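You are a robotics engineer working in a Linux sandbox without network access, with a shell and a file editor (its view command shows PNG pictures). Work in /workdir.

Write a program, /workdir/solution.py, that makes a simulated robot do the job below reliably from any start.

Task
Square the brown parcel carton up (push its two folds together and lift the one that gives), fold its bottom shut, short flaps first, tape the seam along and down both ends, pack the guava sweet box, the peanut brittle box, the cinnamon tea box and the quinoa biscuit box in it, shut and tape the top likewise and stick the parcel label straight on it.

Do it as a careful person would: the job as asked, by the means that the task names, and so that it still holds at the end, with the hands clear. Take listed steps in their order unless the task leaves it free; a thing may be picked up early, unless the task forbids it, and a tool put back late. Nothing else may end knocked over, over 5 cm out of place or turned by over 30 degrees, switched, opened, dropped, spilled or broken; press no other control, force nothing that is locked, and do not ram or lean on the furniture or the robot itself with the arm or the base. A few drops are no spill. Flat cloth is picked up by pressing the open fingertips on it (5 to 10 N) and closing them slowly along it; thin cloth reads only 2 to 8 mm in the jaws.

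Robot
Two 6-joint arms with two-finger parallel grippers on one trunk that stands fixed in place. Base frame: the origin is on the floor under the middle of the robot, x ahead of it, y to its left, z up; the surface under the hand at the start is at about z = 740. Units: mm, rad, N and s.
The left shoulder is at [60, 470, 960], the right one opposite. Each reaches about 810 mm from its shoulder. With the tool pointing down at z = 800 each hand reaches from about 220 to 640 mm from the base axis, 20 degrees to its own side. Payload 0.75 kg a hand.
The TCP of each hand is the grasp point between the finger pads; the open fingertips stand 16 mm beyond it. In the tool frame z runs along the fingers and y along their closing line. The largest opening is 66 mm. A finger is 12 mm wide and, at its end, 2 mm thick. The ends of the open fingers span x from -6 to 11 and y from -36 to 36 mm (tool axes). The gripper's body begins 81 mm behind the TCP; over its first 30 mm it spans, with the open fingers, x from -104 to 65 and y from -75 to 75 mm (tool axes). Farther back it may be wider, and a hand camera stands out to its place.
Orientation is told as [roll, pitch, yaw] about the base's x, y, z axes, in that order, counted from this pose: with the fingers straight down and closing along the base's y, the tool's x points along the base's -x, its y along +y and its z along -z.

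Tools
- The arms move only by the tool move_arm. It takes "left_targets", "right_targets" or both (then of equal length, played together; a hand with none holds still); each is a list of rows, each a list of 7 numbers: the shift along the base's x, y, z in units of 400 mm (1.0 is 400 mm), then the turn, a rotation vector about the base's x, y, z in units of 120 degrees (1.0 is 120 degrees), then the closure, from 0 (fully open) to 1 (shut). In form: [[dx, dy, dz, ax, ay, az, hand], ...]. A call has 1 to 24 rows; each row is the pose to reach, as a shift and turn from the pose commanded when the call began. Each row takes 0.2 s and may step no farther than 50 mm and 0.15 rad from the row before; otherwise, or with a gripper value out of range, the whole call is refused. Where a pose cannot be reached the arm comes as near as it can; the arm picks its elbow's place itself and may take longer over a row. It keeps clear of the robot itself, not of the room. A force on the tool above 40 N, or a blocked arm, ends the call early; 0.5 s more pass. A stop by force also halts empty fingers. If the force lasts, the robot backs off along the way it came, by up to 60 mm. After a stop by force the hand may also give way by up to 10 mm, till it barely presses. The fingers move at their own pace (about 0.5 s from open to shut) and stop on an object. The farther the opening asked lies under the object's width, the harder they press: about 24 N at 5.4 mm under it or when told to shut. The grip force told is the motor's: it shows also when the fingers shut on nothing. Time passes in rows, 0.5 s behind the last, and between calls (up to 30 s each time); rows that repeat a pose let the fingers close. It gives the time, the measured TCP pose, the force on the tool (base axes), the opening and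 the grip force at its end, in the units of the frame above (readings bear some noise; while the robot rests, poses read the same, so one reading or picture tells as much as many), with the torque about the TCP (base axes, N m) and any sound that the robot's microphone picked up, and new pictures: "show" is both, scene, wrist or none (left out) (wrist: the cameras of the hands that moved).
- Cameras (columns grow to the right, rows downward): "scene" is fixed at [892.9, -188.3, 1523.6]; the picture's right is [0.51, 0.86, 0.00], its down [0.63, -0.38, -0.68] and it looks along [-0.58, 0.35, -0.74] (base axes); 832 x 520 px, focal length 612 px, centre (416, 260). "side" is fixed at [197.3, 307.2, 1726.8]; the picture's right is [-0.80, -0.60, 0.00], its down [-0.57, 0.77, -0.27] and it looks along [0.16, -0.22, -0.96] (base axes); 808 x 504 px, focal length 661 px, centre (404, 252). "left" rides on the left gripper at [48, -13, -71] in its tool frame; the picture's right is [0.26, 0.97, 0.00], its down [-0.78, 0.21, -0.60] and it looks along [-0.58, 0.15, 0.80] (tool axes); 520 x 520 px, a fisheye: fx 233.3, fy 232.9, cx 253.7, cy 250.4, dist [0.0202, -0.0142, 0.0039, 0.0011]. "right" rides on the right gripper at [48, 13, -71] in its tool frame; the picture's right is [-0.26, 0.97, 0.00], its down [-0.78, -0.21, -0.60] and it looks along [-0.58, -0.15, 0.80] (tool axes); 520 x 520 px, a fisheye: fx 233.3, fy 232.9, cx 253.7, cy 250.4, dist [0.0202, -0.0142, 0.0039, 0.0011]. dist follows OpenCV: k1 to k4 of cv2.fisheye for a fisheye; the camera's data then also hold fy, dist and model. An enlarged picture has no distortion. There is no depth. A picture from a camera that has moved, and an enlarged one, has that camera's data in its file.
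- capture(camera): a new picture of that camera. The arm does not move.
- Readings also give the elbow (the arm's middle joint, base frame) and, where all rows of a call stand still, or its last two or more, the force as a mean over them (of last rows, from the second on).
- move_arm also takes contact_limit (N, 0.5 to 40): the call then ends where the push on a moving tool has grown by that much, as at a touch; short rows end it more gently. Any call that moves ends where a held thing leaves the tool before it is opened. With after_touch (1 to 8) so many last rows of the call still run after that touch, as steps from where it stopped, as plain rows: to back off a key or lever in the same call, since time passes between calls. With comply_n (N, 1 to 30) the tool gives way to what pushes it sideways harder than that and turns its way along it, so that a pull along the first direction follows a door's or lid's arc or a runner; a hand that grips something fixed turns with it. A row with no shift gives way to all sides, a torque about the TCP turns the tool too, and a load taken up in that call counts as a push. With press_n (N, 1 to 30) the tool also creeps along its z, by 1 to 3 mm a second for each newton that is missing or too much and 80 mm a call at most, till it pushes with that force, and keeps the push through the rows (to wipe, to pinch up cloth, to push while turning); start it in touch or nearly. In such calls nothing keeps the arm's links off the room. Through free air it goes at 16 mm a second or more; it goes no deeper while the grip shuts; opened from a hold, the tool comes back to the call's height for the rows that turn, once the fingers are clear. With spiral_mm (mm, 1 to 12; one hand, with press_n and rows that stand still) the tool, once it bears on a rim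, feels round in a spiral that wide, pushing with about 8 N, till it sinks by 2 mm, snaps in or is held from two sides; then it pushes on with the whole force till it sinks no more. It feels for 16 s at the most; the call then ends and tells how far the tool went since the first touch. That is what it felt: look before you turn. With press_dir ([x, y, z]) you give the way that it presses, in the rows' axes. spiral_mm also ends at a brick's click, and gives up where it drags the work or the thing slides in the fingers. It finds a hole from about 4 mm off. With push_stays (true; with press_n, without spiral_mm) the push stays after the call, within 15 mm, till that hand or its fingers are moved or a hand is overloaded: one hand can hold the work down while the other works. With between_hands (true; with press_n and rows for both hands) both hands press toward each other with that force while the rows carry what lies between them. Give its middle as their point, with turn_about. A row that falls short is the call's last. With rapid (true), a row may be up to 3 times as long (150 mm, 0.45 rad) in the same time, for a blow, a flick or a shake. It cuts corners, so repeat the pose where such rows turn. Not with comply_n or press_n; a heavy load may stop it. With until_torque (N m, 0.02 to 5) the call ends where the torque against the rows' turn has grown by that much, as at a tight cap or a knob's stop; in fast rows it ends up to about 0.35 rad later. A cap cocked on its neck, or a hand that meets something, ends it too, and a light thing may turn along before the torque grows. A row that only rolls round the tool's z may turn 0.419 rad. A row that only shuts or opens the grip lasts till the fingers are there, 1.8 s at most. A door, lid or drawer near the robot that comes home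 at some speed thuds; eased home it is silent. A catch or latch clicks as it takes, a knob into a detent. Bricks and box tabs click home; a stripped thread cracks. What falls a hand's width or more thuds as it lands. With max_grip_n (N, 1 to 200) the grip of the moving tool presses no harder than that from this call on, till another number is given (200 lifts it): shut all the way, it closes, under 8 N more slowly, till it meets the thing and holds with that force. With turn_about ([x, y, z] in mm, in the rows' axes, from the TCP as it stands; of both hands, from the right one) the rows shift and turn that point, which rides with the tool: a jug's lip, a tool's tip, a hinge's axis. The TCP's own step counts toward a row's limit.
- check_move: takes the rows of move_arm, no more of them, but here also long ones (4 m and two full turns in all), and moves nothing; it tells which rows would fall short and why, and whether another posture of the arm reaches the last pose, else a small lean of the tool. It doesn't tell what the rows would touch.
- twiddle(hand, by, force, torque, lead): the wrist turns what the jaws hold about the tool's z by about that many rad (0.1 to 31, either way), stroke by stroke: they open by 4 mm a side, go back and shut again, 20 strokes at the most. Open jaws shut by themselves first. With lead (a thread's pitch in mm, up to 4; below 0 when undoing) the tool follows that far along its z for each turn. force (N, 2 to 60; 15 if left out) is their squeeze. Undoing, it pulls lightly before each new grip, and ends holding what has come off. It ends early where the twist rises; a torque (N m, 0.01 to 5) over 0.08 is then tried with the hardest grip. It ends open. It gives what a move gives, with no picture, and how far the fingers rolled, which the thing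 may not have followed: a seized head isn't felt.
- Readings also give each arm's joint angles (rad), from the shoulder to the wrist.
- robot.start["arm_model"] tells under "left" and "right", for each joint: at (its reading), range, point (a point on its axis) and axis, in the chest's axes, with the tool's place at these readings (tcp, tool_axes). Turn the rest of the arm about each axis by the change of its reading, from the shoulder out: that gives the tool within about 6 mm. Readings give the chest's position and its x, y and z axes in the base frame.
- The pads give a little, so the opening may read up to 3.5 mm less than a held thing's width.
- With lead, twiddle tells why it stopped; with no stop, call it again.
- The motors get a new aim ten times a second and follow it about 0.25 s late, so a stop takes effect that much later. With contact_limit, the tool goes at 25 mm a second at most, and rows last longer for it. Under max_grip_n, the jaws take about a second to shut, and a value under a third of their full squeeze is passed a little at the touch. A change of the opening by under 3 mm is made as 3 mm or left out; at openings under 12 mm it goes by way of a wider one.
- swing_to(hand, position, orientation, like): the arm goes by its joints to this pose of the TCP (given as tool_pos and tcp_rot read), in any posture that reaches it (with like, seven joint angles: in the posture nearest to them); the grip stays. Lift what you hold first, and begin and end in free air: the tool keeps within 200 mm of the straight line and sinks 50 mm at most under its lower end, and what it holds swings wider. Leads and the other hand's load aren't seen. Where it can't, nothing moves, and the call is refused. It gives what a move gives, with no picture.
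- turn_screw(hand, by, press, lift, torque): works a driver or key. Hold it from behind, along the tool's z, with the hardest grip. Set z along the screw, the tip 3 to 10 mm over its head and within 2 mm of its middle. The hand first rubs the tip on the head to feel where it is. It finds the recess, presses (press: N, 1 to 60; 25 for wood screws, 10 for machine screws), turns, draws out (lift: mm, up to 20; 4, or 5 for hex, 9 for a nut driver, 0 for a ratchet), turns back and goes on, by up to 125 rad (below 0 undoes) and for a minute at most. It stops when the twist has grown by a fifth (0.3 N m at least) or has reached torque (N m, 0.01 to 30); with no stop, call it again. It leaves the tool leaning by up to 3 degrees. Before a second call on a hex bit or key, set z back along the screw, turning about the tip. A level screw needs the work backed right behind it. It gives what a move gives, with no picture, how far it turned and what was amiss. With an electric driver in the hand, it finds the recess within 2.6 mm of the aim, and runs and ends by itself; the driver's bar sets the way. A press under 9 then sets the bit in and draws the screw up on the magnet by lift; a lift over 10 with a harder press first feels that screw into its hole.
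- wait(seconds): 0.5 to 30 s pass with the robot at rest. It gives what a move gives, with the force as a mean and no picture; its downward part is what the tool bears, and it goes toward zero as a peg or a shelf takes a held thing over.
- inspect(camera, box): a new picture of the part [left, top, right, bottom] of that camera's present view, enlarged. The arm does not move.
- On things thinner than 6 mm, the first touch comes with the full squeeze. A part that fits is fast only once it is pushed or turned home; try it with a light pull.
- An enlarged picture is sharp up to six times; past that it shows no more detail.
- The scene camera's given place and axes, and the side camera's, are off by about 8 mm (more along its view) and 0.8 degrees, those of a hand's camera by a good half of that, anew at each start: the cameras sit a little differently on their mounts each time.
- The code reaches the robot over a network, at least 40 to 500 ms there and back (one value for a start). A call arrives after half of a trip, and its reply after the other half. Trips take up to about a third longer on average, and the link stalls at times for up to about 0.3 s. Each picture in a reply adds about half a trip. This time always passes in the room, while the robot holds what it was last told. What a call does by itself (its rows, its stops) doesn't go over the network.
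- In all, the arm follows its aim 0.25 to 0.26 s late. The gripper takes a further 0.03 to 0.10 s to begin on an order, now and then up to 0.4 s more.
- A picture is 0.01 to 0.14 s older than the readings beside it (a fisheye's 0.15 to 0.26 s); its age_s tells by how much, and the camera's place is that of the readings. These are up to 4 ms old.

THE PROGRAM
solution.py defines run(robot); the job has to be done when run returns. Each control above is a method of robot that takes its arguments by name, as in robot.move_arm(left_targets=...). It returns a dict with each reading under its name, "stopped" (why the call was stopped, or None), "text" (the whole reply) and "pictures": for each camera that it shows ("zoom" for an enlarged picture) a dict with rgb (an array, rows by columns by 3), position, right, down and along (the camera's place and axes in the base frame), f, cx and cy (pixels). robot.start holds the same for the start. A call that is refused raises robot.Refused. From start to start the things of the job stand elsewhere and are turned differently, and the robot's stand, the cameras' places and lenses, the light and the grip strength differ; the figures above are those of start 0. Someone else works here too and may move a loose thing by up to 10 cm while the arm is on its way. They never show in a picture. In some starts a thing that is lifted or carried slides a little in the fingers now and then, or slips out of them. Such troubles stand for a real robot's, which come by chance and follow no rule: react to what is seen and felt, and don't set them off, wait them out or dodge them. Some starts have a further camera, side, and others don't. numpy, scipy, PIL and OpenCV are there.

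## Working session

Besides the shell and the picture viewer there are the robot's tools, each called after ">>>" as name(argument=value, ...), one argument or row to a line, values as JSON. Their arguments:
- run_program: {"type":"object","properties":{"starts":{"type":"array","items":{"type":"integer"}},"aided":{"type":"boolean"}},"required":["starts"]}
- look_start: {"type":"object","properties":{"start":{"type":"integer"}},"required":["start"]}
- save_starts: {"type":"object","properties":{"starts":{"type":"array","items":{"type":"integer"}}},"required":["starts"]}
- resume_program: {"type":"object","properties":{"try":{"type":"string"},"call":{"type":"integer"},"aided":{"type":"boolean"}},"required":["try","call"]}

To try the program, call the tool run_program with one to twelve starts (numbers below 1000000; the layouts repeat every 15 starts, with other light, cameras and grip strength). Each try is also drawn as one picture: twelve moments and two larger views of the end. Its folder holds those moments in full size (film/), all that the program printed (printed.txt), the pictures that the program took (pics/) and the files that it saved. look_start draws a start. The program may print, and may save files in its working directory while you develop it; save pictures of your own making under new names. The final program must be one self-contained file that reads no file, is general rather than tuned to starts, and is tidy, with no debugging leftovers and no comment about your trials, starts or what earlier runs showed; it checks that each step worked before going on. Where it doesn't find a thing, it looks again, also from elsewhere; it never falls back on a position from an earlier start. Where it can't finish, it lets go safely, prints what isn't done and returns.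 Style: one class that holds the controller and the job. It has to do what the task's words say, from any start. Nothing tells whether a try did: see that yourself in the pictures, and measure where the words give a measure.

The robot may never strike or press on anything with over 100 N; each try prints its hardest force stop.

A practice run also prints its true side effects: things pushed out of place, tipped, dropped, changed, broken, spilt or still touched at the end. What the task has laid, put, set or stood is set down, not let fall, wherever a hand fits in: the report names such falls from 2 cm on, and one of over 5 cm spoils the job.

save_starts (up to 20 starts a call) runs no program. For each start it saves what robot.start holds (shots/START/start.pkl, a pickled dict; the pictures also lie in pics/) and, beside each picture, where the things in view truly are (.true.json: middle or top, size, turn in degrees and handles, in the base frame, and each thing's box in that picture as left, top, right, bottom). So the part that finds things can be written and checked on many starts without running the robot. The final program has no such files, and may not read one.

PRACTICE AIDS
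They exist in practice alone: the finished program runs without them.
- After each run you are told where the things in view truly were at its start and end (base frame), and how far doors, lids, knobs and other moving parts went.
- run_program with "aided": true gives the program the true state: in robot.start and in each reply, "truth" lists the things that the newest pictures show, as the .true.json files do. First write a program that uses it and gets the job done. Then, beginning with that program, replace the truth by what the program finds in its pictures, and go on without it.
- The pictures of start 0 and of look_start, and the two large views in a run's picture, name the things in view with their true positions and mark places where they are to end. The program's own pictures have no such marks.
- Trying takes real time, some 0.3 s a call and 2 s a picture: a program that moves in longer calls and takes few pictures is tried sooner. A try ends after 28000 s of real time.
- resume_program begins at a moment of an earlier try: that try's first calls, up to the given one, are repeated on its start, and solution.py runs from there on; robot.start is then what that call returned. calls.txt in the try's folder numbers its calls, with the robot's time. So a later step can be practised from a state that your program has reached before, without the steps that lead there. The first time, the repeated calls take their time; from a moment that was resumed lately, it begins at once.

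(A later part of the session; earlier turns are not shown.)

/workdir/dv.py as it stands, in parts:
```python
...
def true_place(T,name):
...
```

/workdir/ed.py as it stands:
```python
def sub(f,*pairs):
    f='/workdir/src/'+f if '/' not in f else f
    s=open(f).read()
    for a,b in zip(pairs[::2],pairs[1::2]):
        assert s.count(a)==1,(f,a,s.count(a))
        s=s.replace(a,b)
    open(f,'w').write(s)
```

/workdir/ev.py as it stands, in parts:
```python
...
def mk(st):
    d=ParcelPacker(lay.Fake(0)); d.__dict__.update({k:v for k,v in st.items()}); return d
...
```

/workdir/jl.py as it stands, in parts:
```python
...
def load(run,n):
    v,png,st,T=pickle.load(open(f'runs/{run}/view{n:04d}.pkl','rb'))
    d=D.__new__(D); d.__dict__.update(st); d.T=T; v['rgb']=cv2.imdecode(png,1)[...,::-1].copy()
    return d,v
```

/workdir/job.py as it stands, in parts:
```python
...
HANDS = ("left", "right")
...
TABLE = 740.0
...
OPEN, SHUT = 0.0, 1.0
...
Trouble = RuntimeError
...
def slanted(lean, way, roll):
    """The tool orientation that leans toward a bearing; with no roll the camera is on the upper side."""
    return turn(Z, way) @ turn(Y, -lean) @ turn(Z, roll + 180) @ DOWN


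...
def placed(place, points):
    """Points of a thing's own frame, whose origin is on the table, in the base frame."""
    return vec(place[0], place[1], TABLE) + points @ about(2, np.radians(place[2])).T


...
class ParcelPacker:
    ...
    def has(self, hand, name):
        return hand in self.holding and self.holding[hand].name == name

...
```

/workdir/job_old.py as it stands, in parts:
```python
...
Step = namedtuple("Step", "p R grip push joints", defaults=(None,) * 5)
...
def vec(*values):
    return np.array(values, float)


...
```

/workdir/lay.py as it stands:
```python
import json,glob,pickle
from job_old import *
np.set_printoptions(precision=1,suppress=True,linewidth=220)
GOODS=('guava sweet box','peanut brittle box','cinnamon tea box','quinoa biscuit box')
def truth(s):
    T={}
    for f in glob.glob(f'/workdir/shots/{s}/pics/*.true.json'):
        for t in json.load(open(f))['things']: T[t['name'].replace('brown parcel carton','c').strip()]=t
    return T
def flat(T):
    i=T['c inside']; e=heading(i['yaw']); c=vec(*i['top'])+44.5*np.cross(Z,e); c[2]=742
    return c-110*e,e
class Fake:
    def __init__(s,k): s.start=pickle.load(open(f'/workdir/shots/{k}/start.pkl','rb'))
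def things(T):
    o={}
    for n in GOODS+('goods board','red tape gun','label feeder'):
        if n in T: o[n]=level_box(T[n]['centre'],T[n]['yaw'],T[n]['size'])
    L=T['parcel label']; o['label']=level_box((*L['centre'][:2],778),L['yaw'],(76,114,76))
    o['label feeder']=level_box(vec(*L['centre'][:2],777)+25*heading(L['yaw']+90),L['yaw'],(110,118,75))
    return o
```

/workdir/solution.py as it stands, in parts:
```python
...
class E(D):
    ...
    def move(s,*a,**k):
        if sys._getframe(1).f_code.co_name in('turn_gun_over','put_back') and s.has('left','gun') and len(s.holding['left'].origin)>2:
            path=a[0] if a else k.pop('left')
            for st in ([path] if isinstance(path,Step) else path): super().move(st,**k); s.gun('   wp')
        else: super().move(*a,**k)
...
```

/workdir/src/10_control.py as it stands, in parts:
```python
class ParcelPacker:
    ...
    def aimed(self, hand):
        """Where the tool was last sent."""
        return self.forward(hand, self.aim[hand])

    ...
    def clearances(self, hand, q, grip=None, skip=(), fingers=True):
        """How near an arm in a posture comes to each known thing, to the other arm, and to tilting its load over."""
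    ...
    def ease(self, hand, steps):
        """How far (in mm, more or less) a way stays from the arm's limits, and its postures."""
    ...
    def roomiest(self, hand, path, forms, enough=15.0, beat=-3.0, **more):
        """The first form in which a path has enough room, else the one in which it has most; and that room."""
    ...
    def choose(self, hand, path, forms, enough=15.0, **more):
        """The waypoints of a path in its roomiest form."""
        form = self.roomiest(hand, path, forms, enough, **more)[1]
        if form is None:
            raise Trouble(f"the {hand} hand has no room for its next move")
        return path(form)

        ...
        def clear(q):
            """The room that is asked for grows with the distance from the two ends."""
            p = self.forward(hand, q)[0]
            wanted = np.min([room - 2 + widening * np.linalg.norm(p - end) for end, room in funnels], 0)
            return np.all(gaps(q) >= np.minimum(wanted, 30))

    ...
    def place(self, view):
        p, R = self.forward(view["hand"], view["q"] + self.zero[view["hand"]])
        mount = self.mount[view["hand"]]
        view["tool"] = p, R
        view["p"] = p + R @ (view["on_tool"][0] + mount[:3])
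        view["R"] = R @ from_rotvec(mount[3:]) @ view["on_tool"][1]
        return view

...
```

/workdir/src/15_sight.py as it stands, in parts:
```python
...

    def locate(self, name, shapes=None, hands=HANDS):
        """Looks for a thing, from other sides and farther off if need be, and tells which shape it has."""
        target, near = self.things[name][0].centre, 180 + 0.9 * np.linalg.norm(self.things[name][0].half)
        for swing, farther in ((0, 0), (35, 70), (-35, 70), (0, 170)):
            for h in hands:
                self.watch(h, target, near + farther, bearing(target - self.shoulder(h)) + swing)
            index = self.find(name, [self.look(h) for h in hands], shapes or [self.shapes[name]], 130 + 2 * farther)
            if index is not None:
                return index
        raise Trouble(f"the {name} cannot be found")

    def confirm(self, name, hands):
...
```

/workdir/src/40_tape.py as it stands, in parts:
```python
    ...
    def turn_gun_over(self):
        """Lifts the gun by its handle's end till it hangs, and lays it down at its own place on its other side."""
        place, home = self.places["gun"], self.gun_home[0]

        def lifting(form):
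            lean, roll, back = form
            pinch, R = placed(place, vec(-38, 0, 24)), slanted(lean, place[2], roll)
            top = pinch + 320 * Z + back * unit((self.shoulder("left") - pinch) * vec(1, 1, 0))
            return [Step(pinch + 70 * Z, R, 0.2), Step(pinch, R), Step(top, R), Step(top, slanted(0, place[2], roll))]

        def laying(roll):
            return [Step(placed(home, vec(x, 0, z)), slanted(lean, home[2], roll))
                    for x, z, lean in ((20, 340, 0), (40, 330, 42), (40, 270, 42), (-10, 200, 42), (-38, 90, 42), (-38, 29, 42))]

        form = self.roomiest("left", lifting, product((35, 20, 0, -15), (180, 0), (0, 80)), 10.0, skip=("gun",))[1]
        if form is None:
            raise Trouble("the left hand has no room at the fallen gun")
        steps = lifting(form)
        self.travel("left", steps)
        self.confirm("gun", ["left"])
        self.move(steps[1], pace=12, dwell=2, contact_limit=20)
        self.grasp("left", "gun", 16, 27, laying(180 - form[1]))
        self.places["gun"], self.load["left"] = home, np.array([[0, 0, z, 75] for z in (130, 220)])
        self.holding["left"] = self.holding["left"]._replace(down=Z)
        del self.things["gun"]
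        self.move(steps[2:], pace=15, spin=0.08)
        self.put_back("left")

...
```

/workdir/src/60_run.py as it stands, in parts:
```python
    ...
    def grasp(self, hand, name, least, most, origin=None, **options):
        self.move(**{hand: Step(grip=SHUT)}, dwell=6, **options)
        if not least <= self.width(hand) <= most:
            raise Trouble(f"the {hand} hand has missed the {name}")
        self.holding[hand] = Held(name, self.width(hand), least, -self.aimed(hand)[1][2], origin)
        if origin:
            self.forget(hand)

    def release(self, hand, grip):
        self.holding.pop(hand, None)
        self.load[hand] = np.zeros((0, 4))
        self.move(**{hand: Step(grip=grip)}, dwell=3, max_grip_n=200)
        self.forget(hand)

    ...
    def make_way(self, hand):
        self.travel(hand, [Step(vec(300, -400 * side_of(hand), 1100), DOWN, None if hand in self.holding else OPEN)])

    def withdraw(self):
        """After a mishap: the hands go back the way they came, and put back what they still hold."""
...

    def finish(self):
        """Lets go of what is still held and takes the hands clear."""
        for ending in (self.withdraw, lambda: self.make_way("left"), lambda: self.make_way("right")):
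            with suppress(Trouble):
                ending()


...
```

```bash
cd /workdir; cat dv.py; cat solution.py; cat dry.py; cat ev.py
```

```text
"""dev wrapper: logging, checkpoints, truth"""
import sys,time,pickle,os,glob,copy,traceback
sys.path.insert(0,'/workdir')
from job import *
np.set_printoptions(precision=1,suppress=True,linewidth=220)
DRY=bool(os.environ.get('DRY'))
NOCK=('robot','t0','T','strict')
def true_place(T,name):
    if name=='gun':
        g=T.get('red tape gun'); return g and vec(*(g['centre']+turn(Z,g['yaw'])@vec(-86.5,-17,0))[:2],g['yaw'])
    if name=='label':
        g=T.get('parcel label'); return g and vec(*g['centre'][:2],g['yaw']+90)
    if name in GOODS:
        g=T.get(name); return g and vec(*g['centre'][:2],g['yaw'])
    th=next((T[k]['now'] if 'back' not in k else 180-T[k]['now'] for k in('c left wall','c right wall','c back wall') if k in T),90); t=np.radians(th)
    s=vec(-np.cos(t),np.sin(t),0); o=vec(np.sin(t),np.cos(t),0)
    mid={'front':-75*s-2*Y,'back':75*s+2*Y,'left':110*X+2*o,'right':-110*X-2*o}; m=[];w=[]
    for k,p in mid.items():
        n='c' if k=='front' else f'c {k} wall'
        if n in T: m.append(p); w.append(T[n]['centre'])
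        for e,sg in(('top',1),('bottom',-1)):
            n=f'c {k} {e} flap'
            if n in T: m.append(p+sg*Z*(50.5 if k in('front','back') else 47)); w.append(T[n]['pivot'])
    if len(m)<3: return None
    m=np.array(m); w=np.array(w,float); R=Rotation.align_vectors(w-w.mean(0),m-m.mean(0))[0].as_matrix()
    return vec(*(w.mean(0)-R@m.mean(0))[:2],bearing(R[:,0])-90)
def angles(T):
    g=lambda k:('%.0f'%T[k]['now'] if k in T else '?')
    return f"wall {g('c left wall')}/{g('c right wall')} "+' '.join(e[0]+':'+','.join(g(f'c {w} {e} flap') for w in('left','right','front','back')) for e in('bottom','top'))
class D(ParcelPacker):
    strict=True; probe=True
    def __init__(s,robot,ck=None):
        s.t0=time.time(); s.T={}; s.ncall=0; s.stage=0; super().__init__(robot)
        if ck:
            f=ck if ck.endswith(('.ck','.pkl')) else None
            for g in ([] if f else glob.glob(f'/workdir/runs/*/{ck}*.ck')):
                r=pickle.load(open(g,'rb'))['reading']
                if np.abs(vec(*r['left_tool_pos'],*r['right_tool_pos'])-vec(*robot.start['left_tool_pos'],*robot.start['right_tool_pos'])).max()<.6 and abs(r['clock']-robot.start['clock'])<1.5: f=g
            print('resume',f); st=pickle.load(open(f,'rb')); s.__dict__.update(st[2] if f.endswith('pkl') else st); s.reading=robot.start; s.upset=False
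    def say(s,*a): print(f'{s.ncall:4d}',*a)
    def call(s,name,**a):
        r=super().call(name,**a); s.ncall+=1
        if name!='capture': s.T={}
        for t in r.get('truth') or []: s.T[t['name'].replace('brown parcel carton','c').strip()]=t
        if r.get('stopped'): s.say('!!',r['stopped'])
        heard=[l for l in r.get('text','').split('\n') if 'heard' in l]
        if name=='move_arm':
            with open('moves.txt','a') as f:
                fr=sys._getframe(1)
                while fr.f_code.co_name in('play','play_all','move','call'): fr=fr.f_back
                print(s.ncall,fr.f_code.co_name,fr.f_lineno,*heard,end=' ',file=f)
            s.pending=[h for h in HANDS if h+'_targets' in a]
        return r
    def play(s,rows,options):
        try:
            n=super().play(rows,options)
            if s.probe and 'left' in rows and s.has('left','gun') and np.linalg.norm(s.push['left'][:2])>5 and s.push['left'][1]<0: s.pending2=1
            return n
        finally:
            with open('jl.pkl','ab') as f:
                for h in rows: pickle.dump((s.ncall,h,s.aim[h],s.slack[h],s.push[h],s.trim[h],s.joints(h),len(s.load[h]),sys._getframe(3).f_code.co_name,np.array([r[0] for r in rows[h]])),f)
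            with open('moves.txt','a') as f:
                M=turn(Z,-s.places['carton'][2]) if 'carton' in s.places else np.eye(3); o=placed(s.places.get('carton',(0,0,0)),s.rim*Z)
                for h in rows:
                    p,R=s.pose(h); print('|',h[0],M@(p+R@TIP-o),'lag',M@s.lag(h),'F',M@vec(*s.reading[h+'_wrist_force']),'w',s.width(h),end=' ',file=f)
                print(file=f)
            if s.__dict__.pop('pending2',0): s.peek('wall'); s.say('   ',*(vec(*s.T[k].get('pivot',s.T[k]['centre'])) for k in s.T if 'flap' in k and ('front' in k or 'back' in k)),s.gun_error())
    def look(s,hand):
        v=super().look(hand); v['n']=s.ncall
        ok,png=cv2.imencode('.png',v['rgb'][...,::-1])
        pickle.dump(({k:x for k,x in v.items() if k!='rgb'},png,s.state(),dict(s.T)),open(f'view{s.ncall:04d}.pkl','wb')); return v
    def peek(s,tag,save=False):
        r=s.call('capture',camera='scene'); t=true_place(s.T,'carton'); o=''
        if t is not None:
            M=turn(Z,-t[2])
            for h in HANDS: p,R=s.pose(h); o+=f' {h[0]} {M@(p+R@TIP-placed(t,s.rim*Z))}'
        s.say(tag,t,angles(s.T),o)
        if save: cv2.imwrite(f'{tag}.png',r['pictures']['scene']['rgb'][...,::-1])
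    def state(s): return {k:v for k,v in s.__dict__.items() if k not in NOCK}|{'reading':{k:v for k,v in s.reading.items() if k not in('pictures','truth')}}
    def find(s,name,views,shapes,radius=130.0):
        pickle.dump((name,[v['n'] for v in views],shapes,radius,s.state(),dict(s.T),sys._getframe(1).f_code.co_name),open(f'find{s.ncall:04d}{name[:2]}.pkl','wb'))
        old=s.places[name]; i=super().find(name,views,shapes,radius); t=true_place(s.T,name); e=''
        if t is not None: e=s.places[name]-t; e[2]=wrap(e[2],180)
        s.say(' ',sys._getframe(1).f_code.co_name[:4],name[:6],i,s.places[name],'moved',s.places[name]-old,'err',e,'q%.0f s%.0f'%(100*s.quality,100*s.share),angles(s.T) if name=='carton' and s.T else '')
        return i
    def slide(s,g): s.say('  slide',s.places['carton'],g); super().slide(g)
    def push_folds(s,a,k): s.say('  folds',s.places['carton'],a,k,'rooms %.0f %.0f'%sys._getframe(1).f_locals['rooms']); super().push_folds(a,k)
    def see_gun(s):
        try: super().see_gun()
        finally: s.say('  hold',s.hold,'%.0f'%s.quality,s.gun_error())
    def tape_shows(s,view,end):
        r=super().tape_shows(view,end); s.say('  tape',r.all(),*np.round(100*s.bands).astype(int)); return r
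    def shows_inside(s,name):
        r=super().shows_inside(name); t=true_place(s.T,name); s.say('  inside',name[:6],r,'%.2f'%s.contrast,None if t is None else s.places[name]-t); return r
    def take_label(s):
        s.contrast=None; r=super().take_label(); s.say('  label',s.label_form,r,s.contrast); return r
    def press_label(s):
        r=super().press_label(); t=true_place(s.T,'label'); c=true_place(s.T,'carton')
        s.say('  pressed',r,s.contrast,None if t is None or c is None else (turn(Z,-c[2])@(t-c)*vec(1,1,0)+wrap(t[2]-c[2]-90,180)*Z)); return r
    def gun_error(s):
        g=s.T.get('red tape gun')
        if not g: return '?'
        p,R=s.pose('left'); o,a=gun_in_hand(s.hold); c,h=((R@a).T@(vec(*t)-p-R@o)-m for t,m in((g['centre'],vec(86.5,17,29)),(g['handles'][0],vec(0,0,29))))
        return f'handle {h} centre {c}'
    def mishap(s):
        s.say('TROUBLE',sys.exc_info()[1],[(f.name,f.lineno) for f in traceback.extract_tb(sys.exc_info()[2])][1:4])
        if s.strict and not any(k in str(sys.exc_info()[1]) for k in('moved','not give')): raise StopIteration
    def go(s,last=99):
        steps=s.steps(); what='end'
        try:
            while s.stage<min(len(steps),last):
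                what,step,tries=steps[s.stage]; s.say(f'== {s.stage} {what} t={s.reading["clock"]:.0f}/{time.time()-s.t0:.0f}')
                if not DRY: pickle.dump(s.state(),open(f's{s.stage:02d}_{s.ncall}.ck','wb'))
                try: s.until(step,tries)
                except Trouble as e:
                    if step!=s.gun_back: raise
                    s.say('FAILED (goes on)',what,e)
                s.stage+=1
            if not DRY: pickle.dump(s.state(),open(f's{s.stage:02d}_{s.ncall}.ck','wb'))
        except (Trouble,StopIteration) as e: s.say('FAILED',what,e)
        if not s.strict or s.stage==len(steps): s.finish()
        s.say('END stage',s.stage,f't={s.reading["clock"]:.0f}')
def quiet(robot,ck=None,last=99,strict=True,cls=None):
    """runs with the log in log.txt and only its gist printed"""
    import contextlib
    with open('log.txt','w',buffering=1) as f, contextlib.redirect_stdout(f):
        try: d=(cls or D)(robot,ck); d.strict=strict; d.go(last)
        except Exception: traceback.print_exc(file=f)
    L=open('log.txt').read().split('\n'); print('\n'.join(l[:200] for l in L if any(k in l for k in('TROUBLE','FAILED','END','Error','!!'))))
import sys; sys.path.insert(0,'/workdir')
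from dv import *
class E(D):
    drop=None
    def gun(s,tag):
        s.call('capture',camera='scene'); g=s.T.get('red tape gun')
        if not g: s.call('capture',camera='left'); g=s.T.get('red tape gun')
        s.say(tag,g and (g['handles'][0],g['centre'],g['yaw'],g['tilt']),'tcp',s.pose('left')[0],'w',s.width('left'),'carton',true_place(s.T,'carton'))
    def travel(s,hand,steps,skip=()):
        if s.drop is not None and s.has('left','gun'):
            s.drop-=1
            if s.drop<0:
                rows=s.plan({hand:s.route(hand,steps[0],skip,steps[1:])},30.,.11)[hand]; n=max(1,int(len(rows)*(s.drop+1))); s.drop=None
                s.play_all({hand:rows[:n]},{}); s.gun('before drop'); s.move(Step(grip=.2),dwell=4); s.move(Step(grip=SHUT),dwell=4); raise Trouble('not dropped')
        super().travel(hand,steps,skip)
    def gun_is_over(s):
        r=super().gun_is_over(); s.say('  over',r,s.places['gun']); s.gun('   truth'); return r
    def move(s,*a,**k):
        if sys._getframe(1).f_code.co_name in('turn_gun_over','put_back') and s.has('left','gun') and len(s.holding['left'].origin)>2:
            path=a[0] if a else k.pop('left')
            for st in ([path] if isinstance(path,Step) else path): super().move(st,**k); s.gun('   wp')
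        else: super().move(*a,**k)
    def trial(s):
        if s.drop is None: return True
        s.take_gun(); s.travel('left',[s.roll(200,70,30),s.roll(124,-48,85)]); s.put_back('left')
    def go(s,last):
        for d in (1.1,1.3,.5,.8,1.5,.95):
            s.say('== drop',d); s.drop=d; s.until(s.trial,2); s.until(s.gun_back,3)
def run(robot):
    quiet(robot,'/workdir/runs/077_start37/s08_329.ck',strict=False,cls=E)
import os,sys,io,contextlib
os.environ['DRY']='1'
from dv import *
import lay
from multiprocessing import Pool
class Dry(D):
    def joints(s,h): return s.aim[h] if hasattr(s,'aim') and h in s.aim else s.read_joints(h)
    def sync(s,h): pass
    def swing(s,h,q):
        s.ncall+=1; s.say('   swing',h,np.round(s.aim[h]*57.3),np.round((q-s.aim[h])*57.3),list(s.holding),sys._getframe(2).f_code.co_name); s.aim[h]=q
    def look(s,h): return dict(hand=h)
    def tour(s): s.move(*(Step(vec(330,-300*side_of(h),1040),DOWN,joints=True) for h in HANDS)); return []
    def find(s,name,views,shapes,radius=130.):
        if s.stage==0: p=true_place(s.T0,name); p[2]=wrap(p[2],180); s.note(name,p,shapes[0]); return 0
        if name=='carton' and JIT: s.note(name,s.places[name]+s.rng.uniform(-1,1,3)*JIT*vec(1,1,.4),s.shapes[name])
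        return next((i for i,x in enumerate(shapes) if x.shape==s.shapes[name].shape and np.allclose(x,s.shapes[name])),len(shapes)-1)
    def confirm(s,name,*a): return s.places[name]
    def shows_inside(s,name): return True
    def evidence(s,*a): return np.zeros((4,4))
    def silhouette(s,*a): return np.zeros((4,4))
    def refine(s,v,m,sh,place): return place,0,1
    def see_gun(s): pass
    def fit(s,v,m,sh,place): return place,0
    def tape_shows(s,v,e): return np.ones(len(e),bool)
    def width(s,h): return 66*(1-s.grip[h])
    def grasp(s,h,name,*a,**k): s.move(**{h:Step(grip=1-(a[0]+a[1])/132)}); s.holding[h]=Held(name,40,-5,-s.aimed(h)[1][2],a[2] if len(a)>2 else None)
    def play(s,rows,options):
        s.ncall+=1; worst=(999,'',''); lim=(999,)
        for i in range(len(next(iter(rows.values())))):
            for h,path in rows.items(): s.aim[h],s.grip[h],s.push[h]=path[i]
            for h in rows:
                worst=min(worst,(*min((g,n) for n,g in s.clearances(h,s.aim[h],skip=('carton',),fingers=False).items()),h)); q=s.aim[h]
                lim=min(lim,(150*np.minimum(q-JOINT_RANGE[:,0],JOINT_RANGE[:,1]-q).min(),'lim',h),(605.9-np.linalg.norm(s.arm_chain(h,q)[0][3]-s.shoulder(h)),'reach',h))
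        fr=sys._getframe(1)
        while fr.f_code.co_name in('play','play_all','move','call'): fr=fr.f_back
        for w in (worst,lim):
            if w[0]<8 and not (w[1] in('table','board') and len(s.load[w[2]])) and w[1]!='tilt' and not (w[1]=='label' and 'label' in fr.f_code.co_name) and not (w[1]=='gun' and fr.f_code.co_name in('take_gun','grasp','release','put_back')): s.say('   near %.0f'%w[0],*w[1:],fr.f_code.co_name,fr.f_lineno)
        s.reading=dict(s.reading,clock=s.reading['clock']+.2*(i+1)+1.0,left_wrist_torque=[0,0,0])
        if 'tape_right'==fr.f_code.co_name and np.linalg.norm(s.push['left'][:2])>5: s.reading['left_wrist_torque']=list(-.5*s.pose('left')[1][:,2])
        return i+1
JIT=float(os.environ.get('JIT',0))
def one(k):
    f=(glob.glob(f'/workdir/runs/054_start{k}/views.pkl')+glob.glob(f'/workdir/runs/011_start{k}/views.pkl'))[0]
    o=io.StringIO()
    with contextlib.redirect_stdout(o):
        R=lay.Fake(k); R.Refused=KeyError; d=Dry(R); d.T0=pickle.load(open(f,'rb'))[4]; d.rng=np.random.default_rng(k); d.go(int(os.environ.get('LAST',99)))
    return o.getvalue()
if __name__=='__main__':
    ks=[int(a) for a in sys.argv[1:]] or range(15)
    for k,o in zip(ks,Pool(2).map(one,ks)):
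        print('--- start',k); print(o if len(ks)==1 else '\n'.join(l for l in o.split('\n') if '==' not in l and l))
"""offline re-evaluation of recorded finds"""
from dv import *
import lay
def loadview(dirn,n):
    v,png,st,T=pickle.load(open(f'{dirn}/view{n:04d}.pkl','rb')); v['rgb']=cv2.imdecode(png,1)[...,::-1].copy(); return v,st,T
def mk(st):
    d=ParcelPacker(lay.Fake(0)); d.__dict__.update({k:v for k,v in st.items()}); return d
def loadfind(f):
    name,ns,shapes,radius,st,T,who=pickle.load(open(f,'rb')); d=mk(st)
    return d,name,[d.place(loadview(os.path.dirname(f),n)[0]) for n in ns],shapes,radius,T,who
def overlay(d,views,faces,out,maps=None,truth=None):
    ims=[]
    for i,v in enumerate(views):
        im=v['rgb'][...,::-1].copy()
        for F,c in((truth,(255,0,0)),(faces,(0,255,0))):
            if F is not None: cv2.drawContours(im,cv2.findContours(d.silhouette(v,F),cv2.RETR_LIST,cv2.CHAIN_APPROX_NONE)[0],-1,c,1)
        ims.append(im)
        if maps: ims.append(cv2.cvtColor((127+127*maps[i]).astype(np.uint8),cv2.COLOR_GRAY2BGR))
    cv2.imwrite(out,np.hstack(ims))
def jl(dn):
    f=open(dn+'/jl.pkl','rb'); L=[]
    while True:
        try: L.append(pickle.load(f))
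        except EOFError: return L
def laststate(dn,before=9999):
    n=max(int(f[-8:-4]) for f in glob.glob(dn+'/view*.pkl') if int(f[-8:-4])<=before); return mk(loadview(dn,n)[1])
```

```bash
cd /workdir; cut -c1-260 runs/079_start37/log.txt | head -70; grep -n "out of reach" runs/079_start37/calls.txt | head -3 | cut -c1-600
```

```text
resume /workdir/runs/077_start37/s08_329.ck
 329 == drop 1.1
 332   loca gun 0 [363.5 563.8  -1. ] moved [13.2  1.  -1.5] err [-4.7  0.2  0. ] q86 s88 
 334   over 0 [363.5 563.8  -1. ]
 335    truth ([361.0, 564.0, 769.0], [455.0, 579.0, 769.0], -1.0, 0) tcp [ 270.8  536.7 1080.8] w 65.8 carton [419.  263.2 -11.2]
 338   conf gun 0 [366.2 563.8  -1. ] moved [2.8 0.  0. ] err [-2.   0.2  0. ] q89 s96 
 345 before drop ([477.0, 555.0, 1184.0], [476.0, 482.0, 1123.0], -91.0, 87) tcp [ 478.   530.  1154.7] w 21.8 carton [419.  263.2 -11.2]
 348 TROUBLE the gun has slipped from the left hand [('trial', 25), ('put_back', 1769), ('travel', 14)]
 350   loca gun None [478.2 530.8   0.5] moved [0. 0. 0.] err [197.8 127.4 -38.5] q45 s54 
 352   loca gun 0 [348.2 452.8  30.2] moved [-130.   -78.    29.8] err [67.8 49.4 -8.8] q57 s71 
 354   over 1 [ 368.2  458.3 -141.2]
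 355    truth ([253.0, 426.0, 760.0], [337.0, 471.0, 767.0], 39.0, 175) tcp [ 252.   458.9 1078.6] w 66.1 carton [408.2 240.   -9.2]
 357   loca gun 0 [ 252.2  423.3 -135.5] moved [-116.   -35.     5.8] err [-28.2  19.9   5.5] q69 s84 
 359   over 1 [250.2 425.3  37.8]
 360    truth ([253.0, 426.0, 760.0], [337.0, 471.0, 767.0], 39.0, 175) tcp [ 158.6  442.9 1081.4] w 66.1 carton [408.2 240.   -9.2]
 360 TROUBLE the left hand has no room at the fallen gun [('gun_back', 1443), ('take_gun', 1422), ('turn_gun_over', 1402)]
 362   loca gun 0 [250.7 426.8  36.6] moved [ 0.5  1.5 -1.1] err [-29.7  23.4  -2.4] q82 s89 
 364   over 1 [253.2 427.3  40.6]
 365    truth ([253.0, 426.0, 760.0], [337.0, 471.0, 767.0], 39.0, 175) tcp [ 157.3  446.8 1080. ] w 66.1 carton [408.2 240.   -9.2]
 367   loca gun 0 [251.2 427.3  38.1] moved [-2.   0.  -2.5] err [-29.2  23.9  -0.9] q81 s89 
 369   over 1 [255.  428.3  40.1]
 370    truth ([253.0, 426.0, 760.0], [337.0, 471.0, 767.0], 39.0, 175) tcp [ 156.5  446.5 1079.8] w 66.1 carton [408.2 240.   -9.2]
 370 TROUBLE the left hand has no room at the fallen gun [('gun_back', 1443), ('take_gun', 1422), ('turn_gun_over', 1402)]
 372   loca gun 0 [253.  428.   37.6] moved [-2.  -0.2 -2.5] err [-27.5  24.7  -1.4] q83 s89 
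 374   over 1 [255.5 432.   39.6]
 375    truth ([253.0, 426.0, 760.0], [337.0, 471.0, 767.0], 39.0, 175) tcp [ 157.9  446.3 1080.3] w 66.1 carton [408.2 240.   -9.2]
 377   loca gun 0 [255.  429.5  35.9] moved [-0.5 -2.5 -3.8] err [-25.5  26.2  -3.1] q83 s88 
 379   over 1 [255.5 429.8  38.1]
 380    truth ([253.0, 426.0, 760.0], [337.0, 471.0, 767.0], 39.0, 175) tcp [ 159.6  446.7 1080.5] w 66.1 carton [408.2 240.   -9.2]
 382   conf gun 0 [256.2 429.3  39.1] moved [ 0.8 -0.5  1. ] err [-24.2  25.9   0.1] q90 s96 
 386    wp ([231.0, 413.0, 1031.0], [260.0, 414.0, 941.0], 38.0, 105) tcp [ 225.   407.7 1082.1] w 21.8 carton [408.3 240.   -9.2]
 388    wp ([238.0, 417.0, 1032.0], [277.0, 427.0, 946.0], 39.0, 113) tcp [ 225.4  405.9 1082.2] w 22.0 carton [408.3 240.   -9.2]
 392    wp ([357.0, 564.0, 1031.0], [323.0, 581.0, 943.0], -179.0, 111) tcp [ 371.2  563.6 1081.1] w 21.8 carton [408.2 240.   -9.2]
 394    wp ([411.0, 565.0, 1019.0], [443.0, 582.0, 931.0], -1.0, 70) tcp [ 389.5  564.5 1066.4] w 21.8 carton [408.2 240.   -9.2]
 396    wp ([417.0, 565.0, 970.0], [455.0, 581.0, 885.0], -2.0, 65) tcp [ 391.8  565.1 1016.5] w 22.0 carton [408.2 240.   -9.2]
 398    wp ([383.0, 564.0, 910.0], [457.0, 582.0, 852.0], 0.0, 38) tcp [342. 564. 945.] w 21.8 carton [408.2 240.   -9.2]
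 400    wp ([364.0, 560.0, 814.0], [455.0, 578.0, 796.0], 0.0, 11) tcp [312.6 560.8 831.6] w 21.8 carton [408.3 239.9  -9.2]
 401 TROUBLE a move was cut short (out of reach) [('gun_back', 1443), ('take_gun', 1422), ('turn_gun_over', 1412)]
 405    wp ([377.0, 564.0, 1026.0], [392.0, 581.0, 934.0], 0.0, 81) tcp [ 370.   562.6 1080.3] w 21.8 carton [408.2 240.   -9.2]
 407    wp ([418.0, 565.0, 1022.0], [462.0, 582.0, 940.0], 0.0, 62) tcp [ 391.   563.9 1067.8] w 21.8 carton [408.2 240.   -9.2]
 409    wp ([416.0, 565.0, 968.0], [457.0, 583.0, 884.0], 0.0, 64) tcp [ 390.4  564.7 1014.6] w 21.8 carton [408.2 240.   -9.2]
 411    wp ([384.0, 566.0, 910.0], [458.0, 584.0, 852.0], 1.0, 38) tcp [342.8 565.2 945.4] w 21.8 carton [408.2 240.   -9.2]
 413    wp ([364.0, 563.0, 813.0], [456.0, 580.0, 796.0], 0.0, 11) tcp [312.7 563.3 831.2] w 21.8 carton [408.3 239.9  -9.2]
 414 TROUBLE a move was cut short (out of reach) [('withdraw', 1782), ('put_back', 1771), ('move', 21)]
 418    wp ([379.0, 564.0, 1027.0], [397.0, 581.0, 935.0], 0.0, 79) tcp [ 371.   562.7 1081.1] w 21.8 carton [408.2 240.   -9.2]
 420    wp ([415.0, 565.0, 1023.0], [454.0, 582.0, 937.0], 0.0, 66) tcp [ 391.2  564.2 1070. ] w 22.0 carton [408.2 240.   -9.2]
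 422    wp ([418.0, 566.0, 971.0], [456.0, 583.0, 885.0], 0.0, 66) tcp [ 393.6  565.8 1018.2] w 21.8 carton [408.2 240.   -9.2]
 424    wp ([384.0, 564.0, 911.0], [457.0, 582.0, 853.0], 0.0, 38) tcp [343.  563.1 947. ] w 21.8 carton [408.2 240.   -9.2]
 426    wp ([367.0, 562.0, 815.0], [458.0, 580.0, 797.0], 0.0, 11) tcp [314.6 563.1 833.4] w 21.8 carton [408.3 239.9  -9.2]
 427 TROUBLE a move was cut short (out of reach) [('withdraw', 1782), ('put_back', 1771), ('move', 21)]
 431    wp ([376.0, 563.0, 1025.0], [392.0, 581.0, 932.0], -1.0, 80) tcp [ 369.6  562.7 1079.4] w 21.8 carton [408.2 240.   -9.2]
 433    wp ([416.0, 565.0, 1019.0], [457.0, 582.0, 935.0], 0.0, 64) tcp [ 390.9  563.8 1067.2] w 22.0 carton [408.2 240.   -9.2]
 435    wp ([417.0, 566.0, 970.0], [456.0, 583.0, 885.0], -1.0, 65) tcp [ 392.8  566.1 1018. ] w 21.8 carton [408.2 240.   -9.2]
 437    wp ([384.0, 565.0, 908.0], [458.0, 584.0, 851.0], 1.0, 37) tcp [341.8 564.7 944.4] w 21.8 carton [408.2 240.   -9.2]
 439    wp ([364.0, 562.0, 813.0], [455.0, 579.0, 796.0], 0.0, 11) tcp [311.5 562.4 832.2] w 21.8 carton [408.3 239.9  -9.2]
 440 TROUBLE a move was cut short (out of reach) [('withdraw', 1782), ('put_back', 1771), ('move', 21)]
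 444    wp ([376.0, 563.0, 1024.0], [391.0, 580.0, 932.0], -1.0, 81) tcp [ 370.7  562.3 1079.3] w 21.8 carton [408.2 240.   -9.2]
 446    wp ([416.0, 565.0, 1021.0], [460.0, 582.0, 939.0], 0.0, 62) tcp [ 390.   564.2 1069.2] w 22.0 carton [408.2 240.   -9.2]
 448    wp ([417.0, 565.0, 969.0], [457.0, 582.0, 884.0], -1.0, 65) tcp [ 392.8  564.3 1017.7] w 21.8 carton [408.2 240.   -9.2]
 450    wp ([384.0, 566.0, 908.0], [458.0, 584.0, 851.0], 1.0, 37) tcp [342.  565.  944.6] w 21.8 carton [408.2 240.   -9.2]
 452    wp ([366.0, 562.0, 812.0], [458.0, 579.0, 795.0], 0.0, 11) tcp [313.4 562.9 831.9] w 21.8 carton [408.3 239.9  -9.2]
 453 TROUBLE a move was cut short (out of reach) [('withdraw', 1782), ('put_back', 1771), ('move', 21)]
Traceback (most recent call last):
  File "/workdir/dv.py", line 127, in quiet
    try: d=(cls or D)(robot,ck); d.strict=strict; d.go(last)
                                                  ~~~~^^^^^^
  File "solution.py", line 28, in go
    s.say('== drop',d); s.drop=d; s.until(s.trial,2); s.until(s.gun_back,3)
                                                      ~~~~~~~^^^^^^^^^^^^^^
  File "/workdir/job.py", line 1812, in until
```

```bash
cd /workdir; cat > t57.py <<'EOF'
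from ev import *
d=mk(pickle.load(open('runs/077_start37/s08_329.ck','rb')))
print(d.gun_home[0], list(d.things))
d.places['gun']=vec(255.5,429.8,38.1); place=d.places['gun']
for lean,roll in product((35,20,0,-15,-30),(180,0)):
    pinch,R=placed(place,vec(-38,0,24)),slanted(lean,place[2],roll)
    for nm,steps in (('low',[Step(pinch+70*Z,R,.2),Step(pinch,R)]),('top',[Step(pinch+320*Z,R),Step(pinch+320*Z,slanted(0,place[2],roll))])):
        e,way=d.ease('left',steps)
        if way is None: print(lean,roll,nm,'none'); continue
        print(lean,roll,nm,'%.0f'%e,min((round(g),n) for q in way for n,g in d.clearances('left',q,None,('gun',),False).items()))
import lay
for k in range(15):
    f=(glob.glob(f'/workdir/runs/054_start{k}/views.pkl')+glob.glob(f'/workdir/runs/011_start{k}/views.pkl'))[0]
    T=pickle.load(open(f,'rb'))[4]; print(k,true_place(T,'gun'),true_place(T,'carton'),true_place(T,'label'))
EOF
python3 t57.py; grep -h -B1 -A8 "gun has slipped" runs/07[5-7]*/log.txt | cut -c1-170 | grep -v "tape\|hold" | head -70
```

```text
[350.2 562.8   0.5] ['table', 'stand', 'background', 'carton', 'label', 'guava sweet box', 'peanut brittle box', 'cinnamon tea box', 'quinoa biscuit box', 'board', 'gun']
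35 180 low 40 (-44, 'stand')
35 180 top 40 (117, 'shoulder')
35 0 low 40 (-46, 'stand')
35 0 top 40 (119, 'shoulder')
20 180 low 39 (-34, 'stand')
20 180 top 40 (124, 'shoulder')
20 0 low 39 (-29, 'stand')
20 0 top 40 (125, 'shoulder')
0 180 low 30 (-14, 'stand')
0 180 top 40 (129, 'shoulder')
0 0 low 30 (-14, 'stand')
0 0 top 40 (130, 'shoulder')
-15 180 low 40 (-2, 'stand')
-15 180 top 40 (129, 'shoulder')
-15 0 low 40 (-2, 'stand')
-15 0 top 40 (130, 'shoulder')
-30 180 low 40 (7, 'stand')
-30 180 top 36 (129, 'shoulder')
-30 0 low 28 (8, 'stand')
-30 0 top 36 (130, 'shoulder')
0 [365. 578.  -2.] [452.4 220.5  33.8] [548. -21.  -6.]
1 [392.7 602.1   8. ] [449.5 281.6  -0.7] [562.   5. -12.]
2 [362.8 558.5   1. ] [382.2 232.5  -3.5] [536. -27.  -1.]
3 [486.5 559.   13. ] [479.1 174.6 -12.2] [618. -75. -27.]
4 [415.5 596.5   3. ] [461.4 252.2 -19.1] [576.   3.   8.]
5 [357.3 636.5   5. ] [452.3 313.   17.3] [544.  32.  13.]
6 [379.5 562.5   3. ] [406.  254.6  31.3] [529. -78.   0.]
7 [352.5 563.    0. ] [421.8 207.3  38.3] [526. -71.   9.]
8 [451.2 515.6  14. ] [485.6 203.9 -29.8] [646. -82.   2.]
9 [417.2 528.1  -6. ] [470.9 184.3   4. ] [584. -68.   0.]
10 [479.7 563.8  19. ] [535.4 228.8  -5.9] [624. -91.  16.]
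11 [370.  605.4 -14. ] [375.  219.    2.1] [533. -31. -20.]
12 [439.5 559.   13. ] [518.8 242.   -7.2] [650. -76.  15.]
13 [438.9 520.4  12. ] [451.6 160.8 -25. ] [ 593. -101.    6.]
14 [387.9 549.    4. ] [430.3 189.    2.3] [597. -66.  23.]
 435 !! stopped in row 19 (left hand): the held thing left the tool; the commanded pose is now the measured one
 448   loca carton 0 [420.  262.  -11.5] moved [0.2 1.  0.5] err [-0.5  1.6  0.1] q74 s98 wall 88/88 b:90,90,90,90 t:?,-0,-0,?
 455   loca gun 0 [414.1 498.4  28. ] moved [ -19.5 -109.    22. ] err [-3.5 -0.9  0. ] q83 s94 
 458   conf gun 0 [415.6 500.4  27.8] moved [ 1.5  2.  -0.2] err [-2.   1.1 -0.2] q91 s96 
--
 497 !! stopped in row 10 (left hand): the held thing left the tool; the commanded pose is now the measured one
 508   loca carton 0 [411.  184.  -27.2] moved [ -9.  -78.  -15.8] err [0.4 2.2 0.8] q69 s97 wall 88/88 b:90,90,90,90 t:?,0,-0,?
 515   loca gun None [466.5 571.7  28. ] moved [0. 0. 0.] err [-21.8 229.2  74. ] q0 s0 
 517   loca gun None [466.5 571.7  28. ] moved [0. 0. 0.] err [-21.8 229.2  74. ] q44 s0 
--
 686 !! stopped in row 15 (left hand): the held thing left the tool; the commanded pose is now the measured one
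 695   loca carton 0 [413.2 260.5 -12.9] moved [ 2.5 -0.2 -0.8] err [ 0.1 -0.5 -0.1] q64 s97 wall 88/88 b:?,90,90,90 t:90,90,90,90
 699 == 19 stick the label on t=1632/1771
 703   loca carton 0 [413.  261.  -12.8] moved [-0.2  0.5  0.1] err [-0.2 -0.   0. ] q65 s96 wall 88/88 b:?,90,90,90 t:90,90,90,90
 706   loca label 0 [525.5 -69.8  10.2] moved [2.  2.  1.1] err [-0.5  1.2  1.2] q70 s65 
--
 223 !! stopped in row 1 (left hand): the held thing left the tool; the commanded pose is now the measured one
 230   loca carton 1 [418.  265.   -9.4] moved [-1.  -2.   0.4] err [-1.4  0.2 -0.7] q63 s96 wall 88/88 b:88,88,48,53 t:?,0,1,?
 232   loca gun 0 [375.7 573.4   7.1] moved [-53.2 -33.    0.1] err [-0.5 -1.2  0.1] q93 s94 
 235   conf gun 0 [375.5 573.9   7. ] moved [-0.2  0.5 -0.1] err [-0.7 -0.7  0. ] q92 s96 
 250 wall [419.8 266.5  -8.3] wall ?/88 b:90,90,90,90 t:?,0,1,?  l [  9.5 297.    3.1] r [ -9.  -57.    6.1]
 250     [344. 280. 917.] [496. 253. 917.] [344. 280. 816.] handle [-7.2  1.9  3.1] centre [ 0.9 -1.1  4.4]
 252 wall [419.8 266.5  -8.3] wall ?/88 b:90,90,90,90 t:?,0,1,?  l [  9.6 291.9  52.9] r [ -9.2 -56.9   6.2]
--
 679 !! stopped in row 6 (left hand): the held thing left the tool; the commanded pose is now the measured one
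 692   loca carton 0 [411.  264.5 -14.6] moved [1.8 2.  0.2] err [ 2.   1.  -0.1] q76 s98 wall 88/88 b:90,?,?,90 t:90,90,90,90
 699   loca gun 0 [517.5 483.6 -37.5] moved [  69.  -119.2  -51. ] err [-60.6   2.9 -25.5] q49 s78 
 702   conf gun 0 [569.  447.6 -11.4] moved [ 51.5 -36.   26.1] err [ -9.1 -30.1   0.6] q79 s80 
--
 733 !! stopped in row 7 (left hand): the held thing left the tool; the commanded pose is now the measured one
 740   loca carton 1 [416.2 257.2 -12.8] moved [ 0.  -1.5  0.2] err [-0.2  0.3 -0.1] q68 s95 wall 89/89 b:?,?,?,90 t:88,88,53,46
 742   loca gun 0 [364.9 623.2   6.9] moved [-41.5 -15.2   1.6] err [ 0.7  0.6 -0.1] q91 s94 
 745   conf gun 0 [366.6 624.4   6.5] moved [ 1.8  1.2 -0.4] err [ 2.4  1.8 -0.5] q91 s95 
 759 wall [416.5 257.  -12.6] wall ?/89 b:?,?,90,90 t:90,90,90,90  l [  7.1 301.2   0.6] r [ -5.6 -53.2   6.3]
 759     [341. 272. 843.] [492. 242. 843.] [341. 272. 742.] [492. 242. 742.] handle [-9.   0.   3.3] centre [-1.8 -0.9  4.4]
 761 wall [416.5 257.  -12.6] wall ?/89 b:?,?,90,90 t:90,90,90,90  l [  6.7 299.1  51.2] r [ -5.6 -53.    6.2]
--
 826 !! stopped in row 18 (left hand): the held thing left the tool; the commanded pose is now the measured one
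 840   loca carton 0 [417.2 261.  -11. ] moved [ 0.2  0.5 -0.2] err [ 1.3 -0.  -0.6] q77 s98 wall 90/90 b:90,?,?,90 t:90,90,90,90
 847   loca gun 0 [478.4 476.2  51. ] moved [ -38.  -100.    32.8] err [-33.1  15.5  -2. ] q80 s93 
```

```bash
cd /workdir; cat > e1.py <<'EOF'
from ed import sub
sub('40_tape.py','''        def laying(roll):
            return [Step(placed(home, vec(x, 0, z)), slanted(lean, home[2], roll))
                    for x, z, lean in ((20, 340, 0), (40, 330, 42), (40, 270, 42), (-10, 200, 42), (-38, 90, 42), (-38, 29, 42))]

        form = self.roomiest("left", lifting, product((35, 20, 0, -15), (180, 0), (0, 80)), 10.0, skip=("gun",))[1]
        if form is None:
            raise Trouble("the left hand has no room at the fallen gun")
        steps = lifting(form)
''','''        def laying(last):
            return [Step(placed(home, vec(x, 0, z)), slanted(lean, home[2], 180 - form[1])) for x, z, lean in
                    ((20, 340, 0), (40, 330, 42), (40, 270, 42), (-10, 200, 42), (-38, 90, last + 10), (-38, 29, last))]

        form = self.roomiest("left", lifting, product((35, 20, 0, -15, -30, -45), (180, 0), (0, 80)), 10.0, skip=("gun",))[1]
        if form is None:
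            raise Trouble("the left hand has no room at the fallen gun")
        steps, landing = lifting(form), self.choose("left", laying, (32, 15, 0), 25.0, skip=("gun", "table"))
''','''        self.grasp("left", "gun", 16, 27, laying(180 - form[1]))
''','''        self.grasp("left", "gun", 16, 27, landing)
''')
sub('15_sight.py','''    def locate(self, name, shapes=None, hands=HANDS):
        """Looks for a thing, from other sides and farther off if need be, and tells which shape it has."""
''','''    def locate(self, name, shapes=None, hands=HANDS, again=2):
        """Looks for a thing, from other sides and farther off if need be, and tells which shape it has.
        If it shows far from where it was looked for, it is looked at again."""
''','''            if index is not None:
                return index
''','''            if index is not None:
                far = np.linalg.norm(self.things[name][0].centre - target) > 60
                return self.locate(name, shapes, hands, again - 1) if far and again else index
''')
sub('60_run.py','''    def finish(self):
        """Lets go of what is still held and takes the hands clear."""
        for ending in (self.withdraw, lambda: self.make_way("left"), lambda: self.make_way("right")):
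            with suppress(Trouble):
                ending()
''','''    def let_go(self, hand):
        """Lowers what a hand still holds till it rests on something, and opens the hand."""
        if hand in self.holding:
            p = self.aimed(hand)[0]
            with suppress(Trouble):
                self.move(**{hand: Step(vec(*p[:2], TABLE + 30))}, pace=6, contact_limit=8)
            self.release(hand, OPEN)

    def finish(self):
        """Puts down what is still held and takes the hands clear."""
        with suppress(Trouble):
            self.withdraw()
        for ending, h in product((self.let_go, self.make_way), HANDS):
            with suppress(Trouble):
                ending(h)
''')
EOF
python3 e1.py && python3 build.py && sed -i 's/if sys._getframe(1).f_code.co_name in(.turn_gun_over.,.put_back.) and/if 0 and/' solution.py && grep -n "if 0" solution.py
```

```text
19:        if 0 and s.has('left','gun') and len(s.holding['left'].origin)>2:
```

>>> resume_program(
  try="077_start37",
  call=329,
  aided=true,
)

```text
start 37: the program ran to its end; ended at 883 s after 95 calls; force stops 0; side effects: none; picture: runs/080_start37/film.png
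truly, at the start (base frame, mm): brown parcel carton middle [376.0, 266.0, 742.0], turned -52.0 degrees; guava sweet box middle [370.0, -262.0, 768.0], turned 72.0 degrees; brown parcel carton inside top [340.0, 238.0, 818.0], turned -52.0 degrees; peanut brittle box middle [404.0, -156.0, 766.0], turned 72.0 degrees; cinnamon tea box middle [288.0, -236.0, 769.0], turned 72.0 degrees; quinoa biscuit box middle [322.0, -130.0, 767.0], turned 72.0 degrees; parcel label middle [526.0, -71.0, 815.0], turned -81.0 degrees; brown parcel carton left wall middle [354.0, 293.0, 748.0], turned to 2.0 degrees (shut 90.0, open 0.0); brown parcel carton left bottom flap middle [287.0, 241.0, 748.0], turned to 0.0 degrees (shut 90.0, open 0.0); brown parcel carton front bottom flap middle [306.0, 211.0, 742.0], turned to 0.0 degrees (shut 90.0, open 0.0); brown parcel carton left top flap middle [420.0, 346.0, 748.0], turned to 0.0 degrees (shut 90.0, open 0.0); brown parcel carton front top flap middle [445.0, 321.0, 742.0], turned to 0.0 degrees (shut 90.0, open 0.0); brown parcel carton back wall middle [468.0, 148.0, 751.0], turned to 178.0 degrees (shut 90.0, open 0.0); brown parcel carton back bottom flap middle [399.0, 93.0, 751.0], turned to 0.0 degrees (shut 90.0, open 0.0); brown parcel carton back top flap middle [538.0, 203.0, 751.0], turned to 0.0 degrees (shut 90.0, open 0.0); goods board middle [346.0, -196.0, 744.0], turned 72.0 degrees
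truly, at the end (base frame, mm): brown parcel carton middle [303.0, 99.0, 866.0], turned -96.0 degrees; guava sweet box middle [370.0, -262.0, 768.0], turned 72.0 degrees; brown parcel carton inside top [380.0, 91.0, 911.0], turned -96.0 degrees; peanut brittle box middle [404.0, -156.0, 766.0], turned 72.0 degrees; cinnamon tea box middle [288.0, -236.0, 769.0], turned 72.0 degrees; quinoa biscuit box middle [322.0, -130.0, 767.0], turned 72.0 degrees; parcel label middle [526.0, -71.0, 815.0], turned -81.0 degrees; brown parcel carton back bottom flap middle [418.0, 82.0, 917.0], turned to 90.5 degrees (shut 90.0, open 0.0); brown parcel carton front bottom flap middle [341.0, 95.0, 917.0], turned to 90.3 degrees (shut 90.0, open 0.0); brown parcel carton right bottom flap middle [373.0, 15.0, 911.0], turned to 93.3 degrees (shut 90.0, open 0.0); brown parcel carton left bottom flap middle [386.0, 162.0, 912.0], turned to 91.8 degrees (shut 90.0, open 0.0); brown parcel carton left wall middle [391.0, 200.0, 866.0], turned to 88.3 degrees (shut 90.0, open 0.0); brown parcel carton right wall middle [368.0, -23.0, 866.0], turned to 88.3 degrees (shut 90.0, open 0.0); brown parcel carton back wall middle [456.0, 78.0, 866.0], turned to 91.7 degrees (shut 90.0, open 0.0); red tape gun middle [399.0, 355.0, 789.0], turned 77.0 degrees; brown parcel carton left top flap middle [391.0, 199.0, 782.0], turned to 1.3 degrees (shut 90.0, open 0.0)
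truly, parts that move: brown parcel carton left wall turns from 90 (shut) to 0 (open) degrees: 2 at the start, 2 to 88.6 on the way, 88.3 at the end; brown parcel carton left bottom flap turns from 90 (shut) to 0 (open) degrees: 0 at the start, 0 to 91.8 on the way, 91.8 at the end; brown parcel carton front bottom flap turns from 90 (shut) to 0 (open) degrees: 0 at the start, 0 to 90.3 on the way, 90.3 at the end; brown parcel carton left top flap turns from 90 (shut) to 0 (open) degrees: 0 at the start, 0 to 1.3 on the way, 1.3 at the end; brown parcel carton front top flap turns from 90 (shut) to 0 (open) degrees: 0 at the start, -0.2 to 0 on the way, -0.2 at the end; brown parcel carton back wall turns from 90 (shut) to 0 (open) degrees: 178 at the start, 91.4 to 178 on the way, 91.7 at the end; brown parcel carton back bottom flap turns from 90 (shut) to 0 (open) degrees: 0 at the start, 0 to 90.5 on the way, 90.5 at the end; brown parcel carton back top flap turns from 90 (shut) to 0 (open) degrees: 0 at the start, 0 to 1.4 on the way, 1.4 at the end
 348 TROUBLE the gun has slipped from the left hand [('trial', 25), ('put_back', 1771), ('travel', 14)]
 364 TROUBLE the left hand has no room at the fallen gun [('gun_back', 1445), ('take_gun', 1424), ('turn_gun_over', 1404)]
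 374 TROUBLE the left hand has no room at the fallen gun [('gun_back', 1445), ('take_gun', 1424), ('turn_gun_over', 1404)]
 384 TROUBLE the left hand has no room at the fallen gun [('gun_back', 1445), ('take_gun', 1424), ('turn_gun_over', 1404)]
 394 TROUBLE the left hand has no room at the fallen gun [('gun_back', 1445), ('take_gun', 1424), ('turn_gun_over', 1404)]
 404 TROUBLE the left hand has no room at the fallen gun [('gun_back', 1445), ('take_gun', 1424), ('turn_gun_over', 1404)]
 414 TROUBLE the left hand has no room at the fallen gun [('gun_back', 1445), ('take_gun', 1424), ('turn_gun_over', 1404)]
 424 TROUBLE the left hand has no room at the fallen gun [('gun_back', 1445), ('take_gun', 1424), ('turn_gun_over', 1404)]
RuntimeError: the left hand has no room at the fallen gun
```

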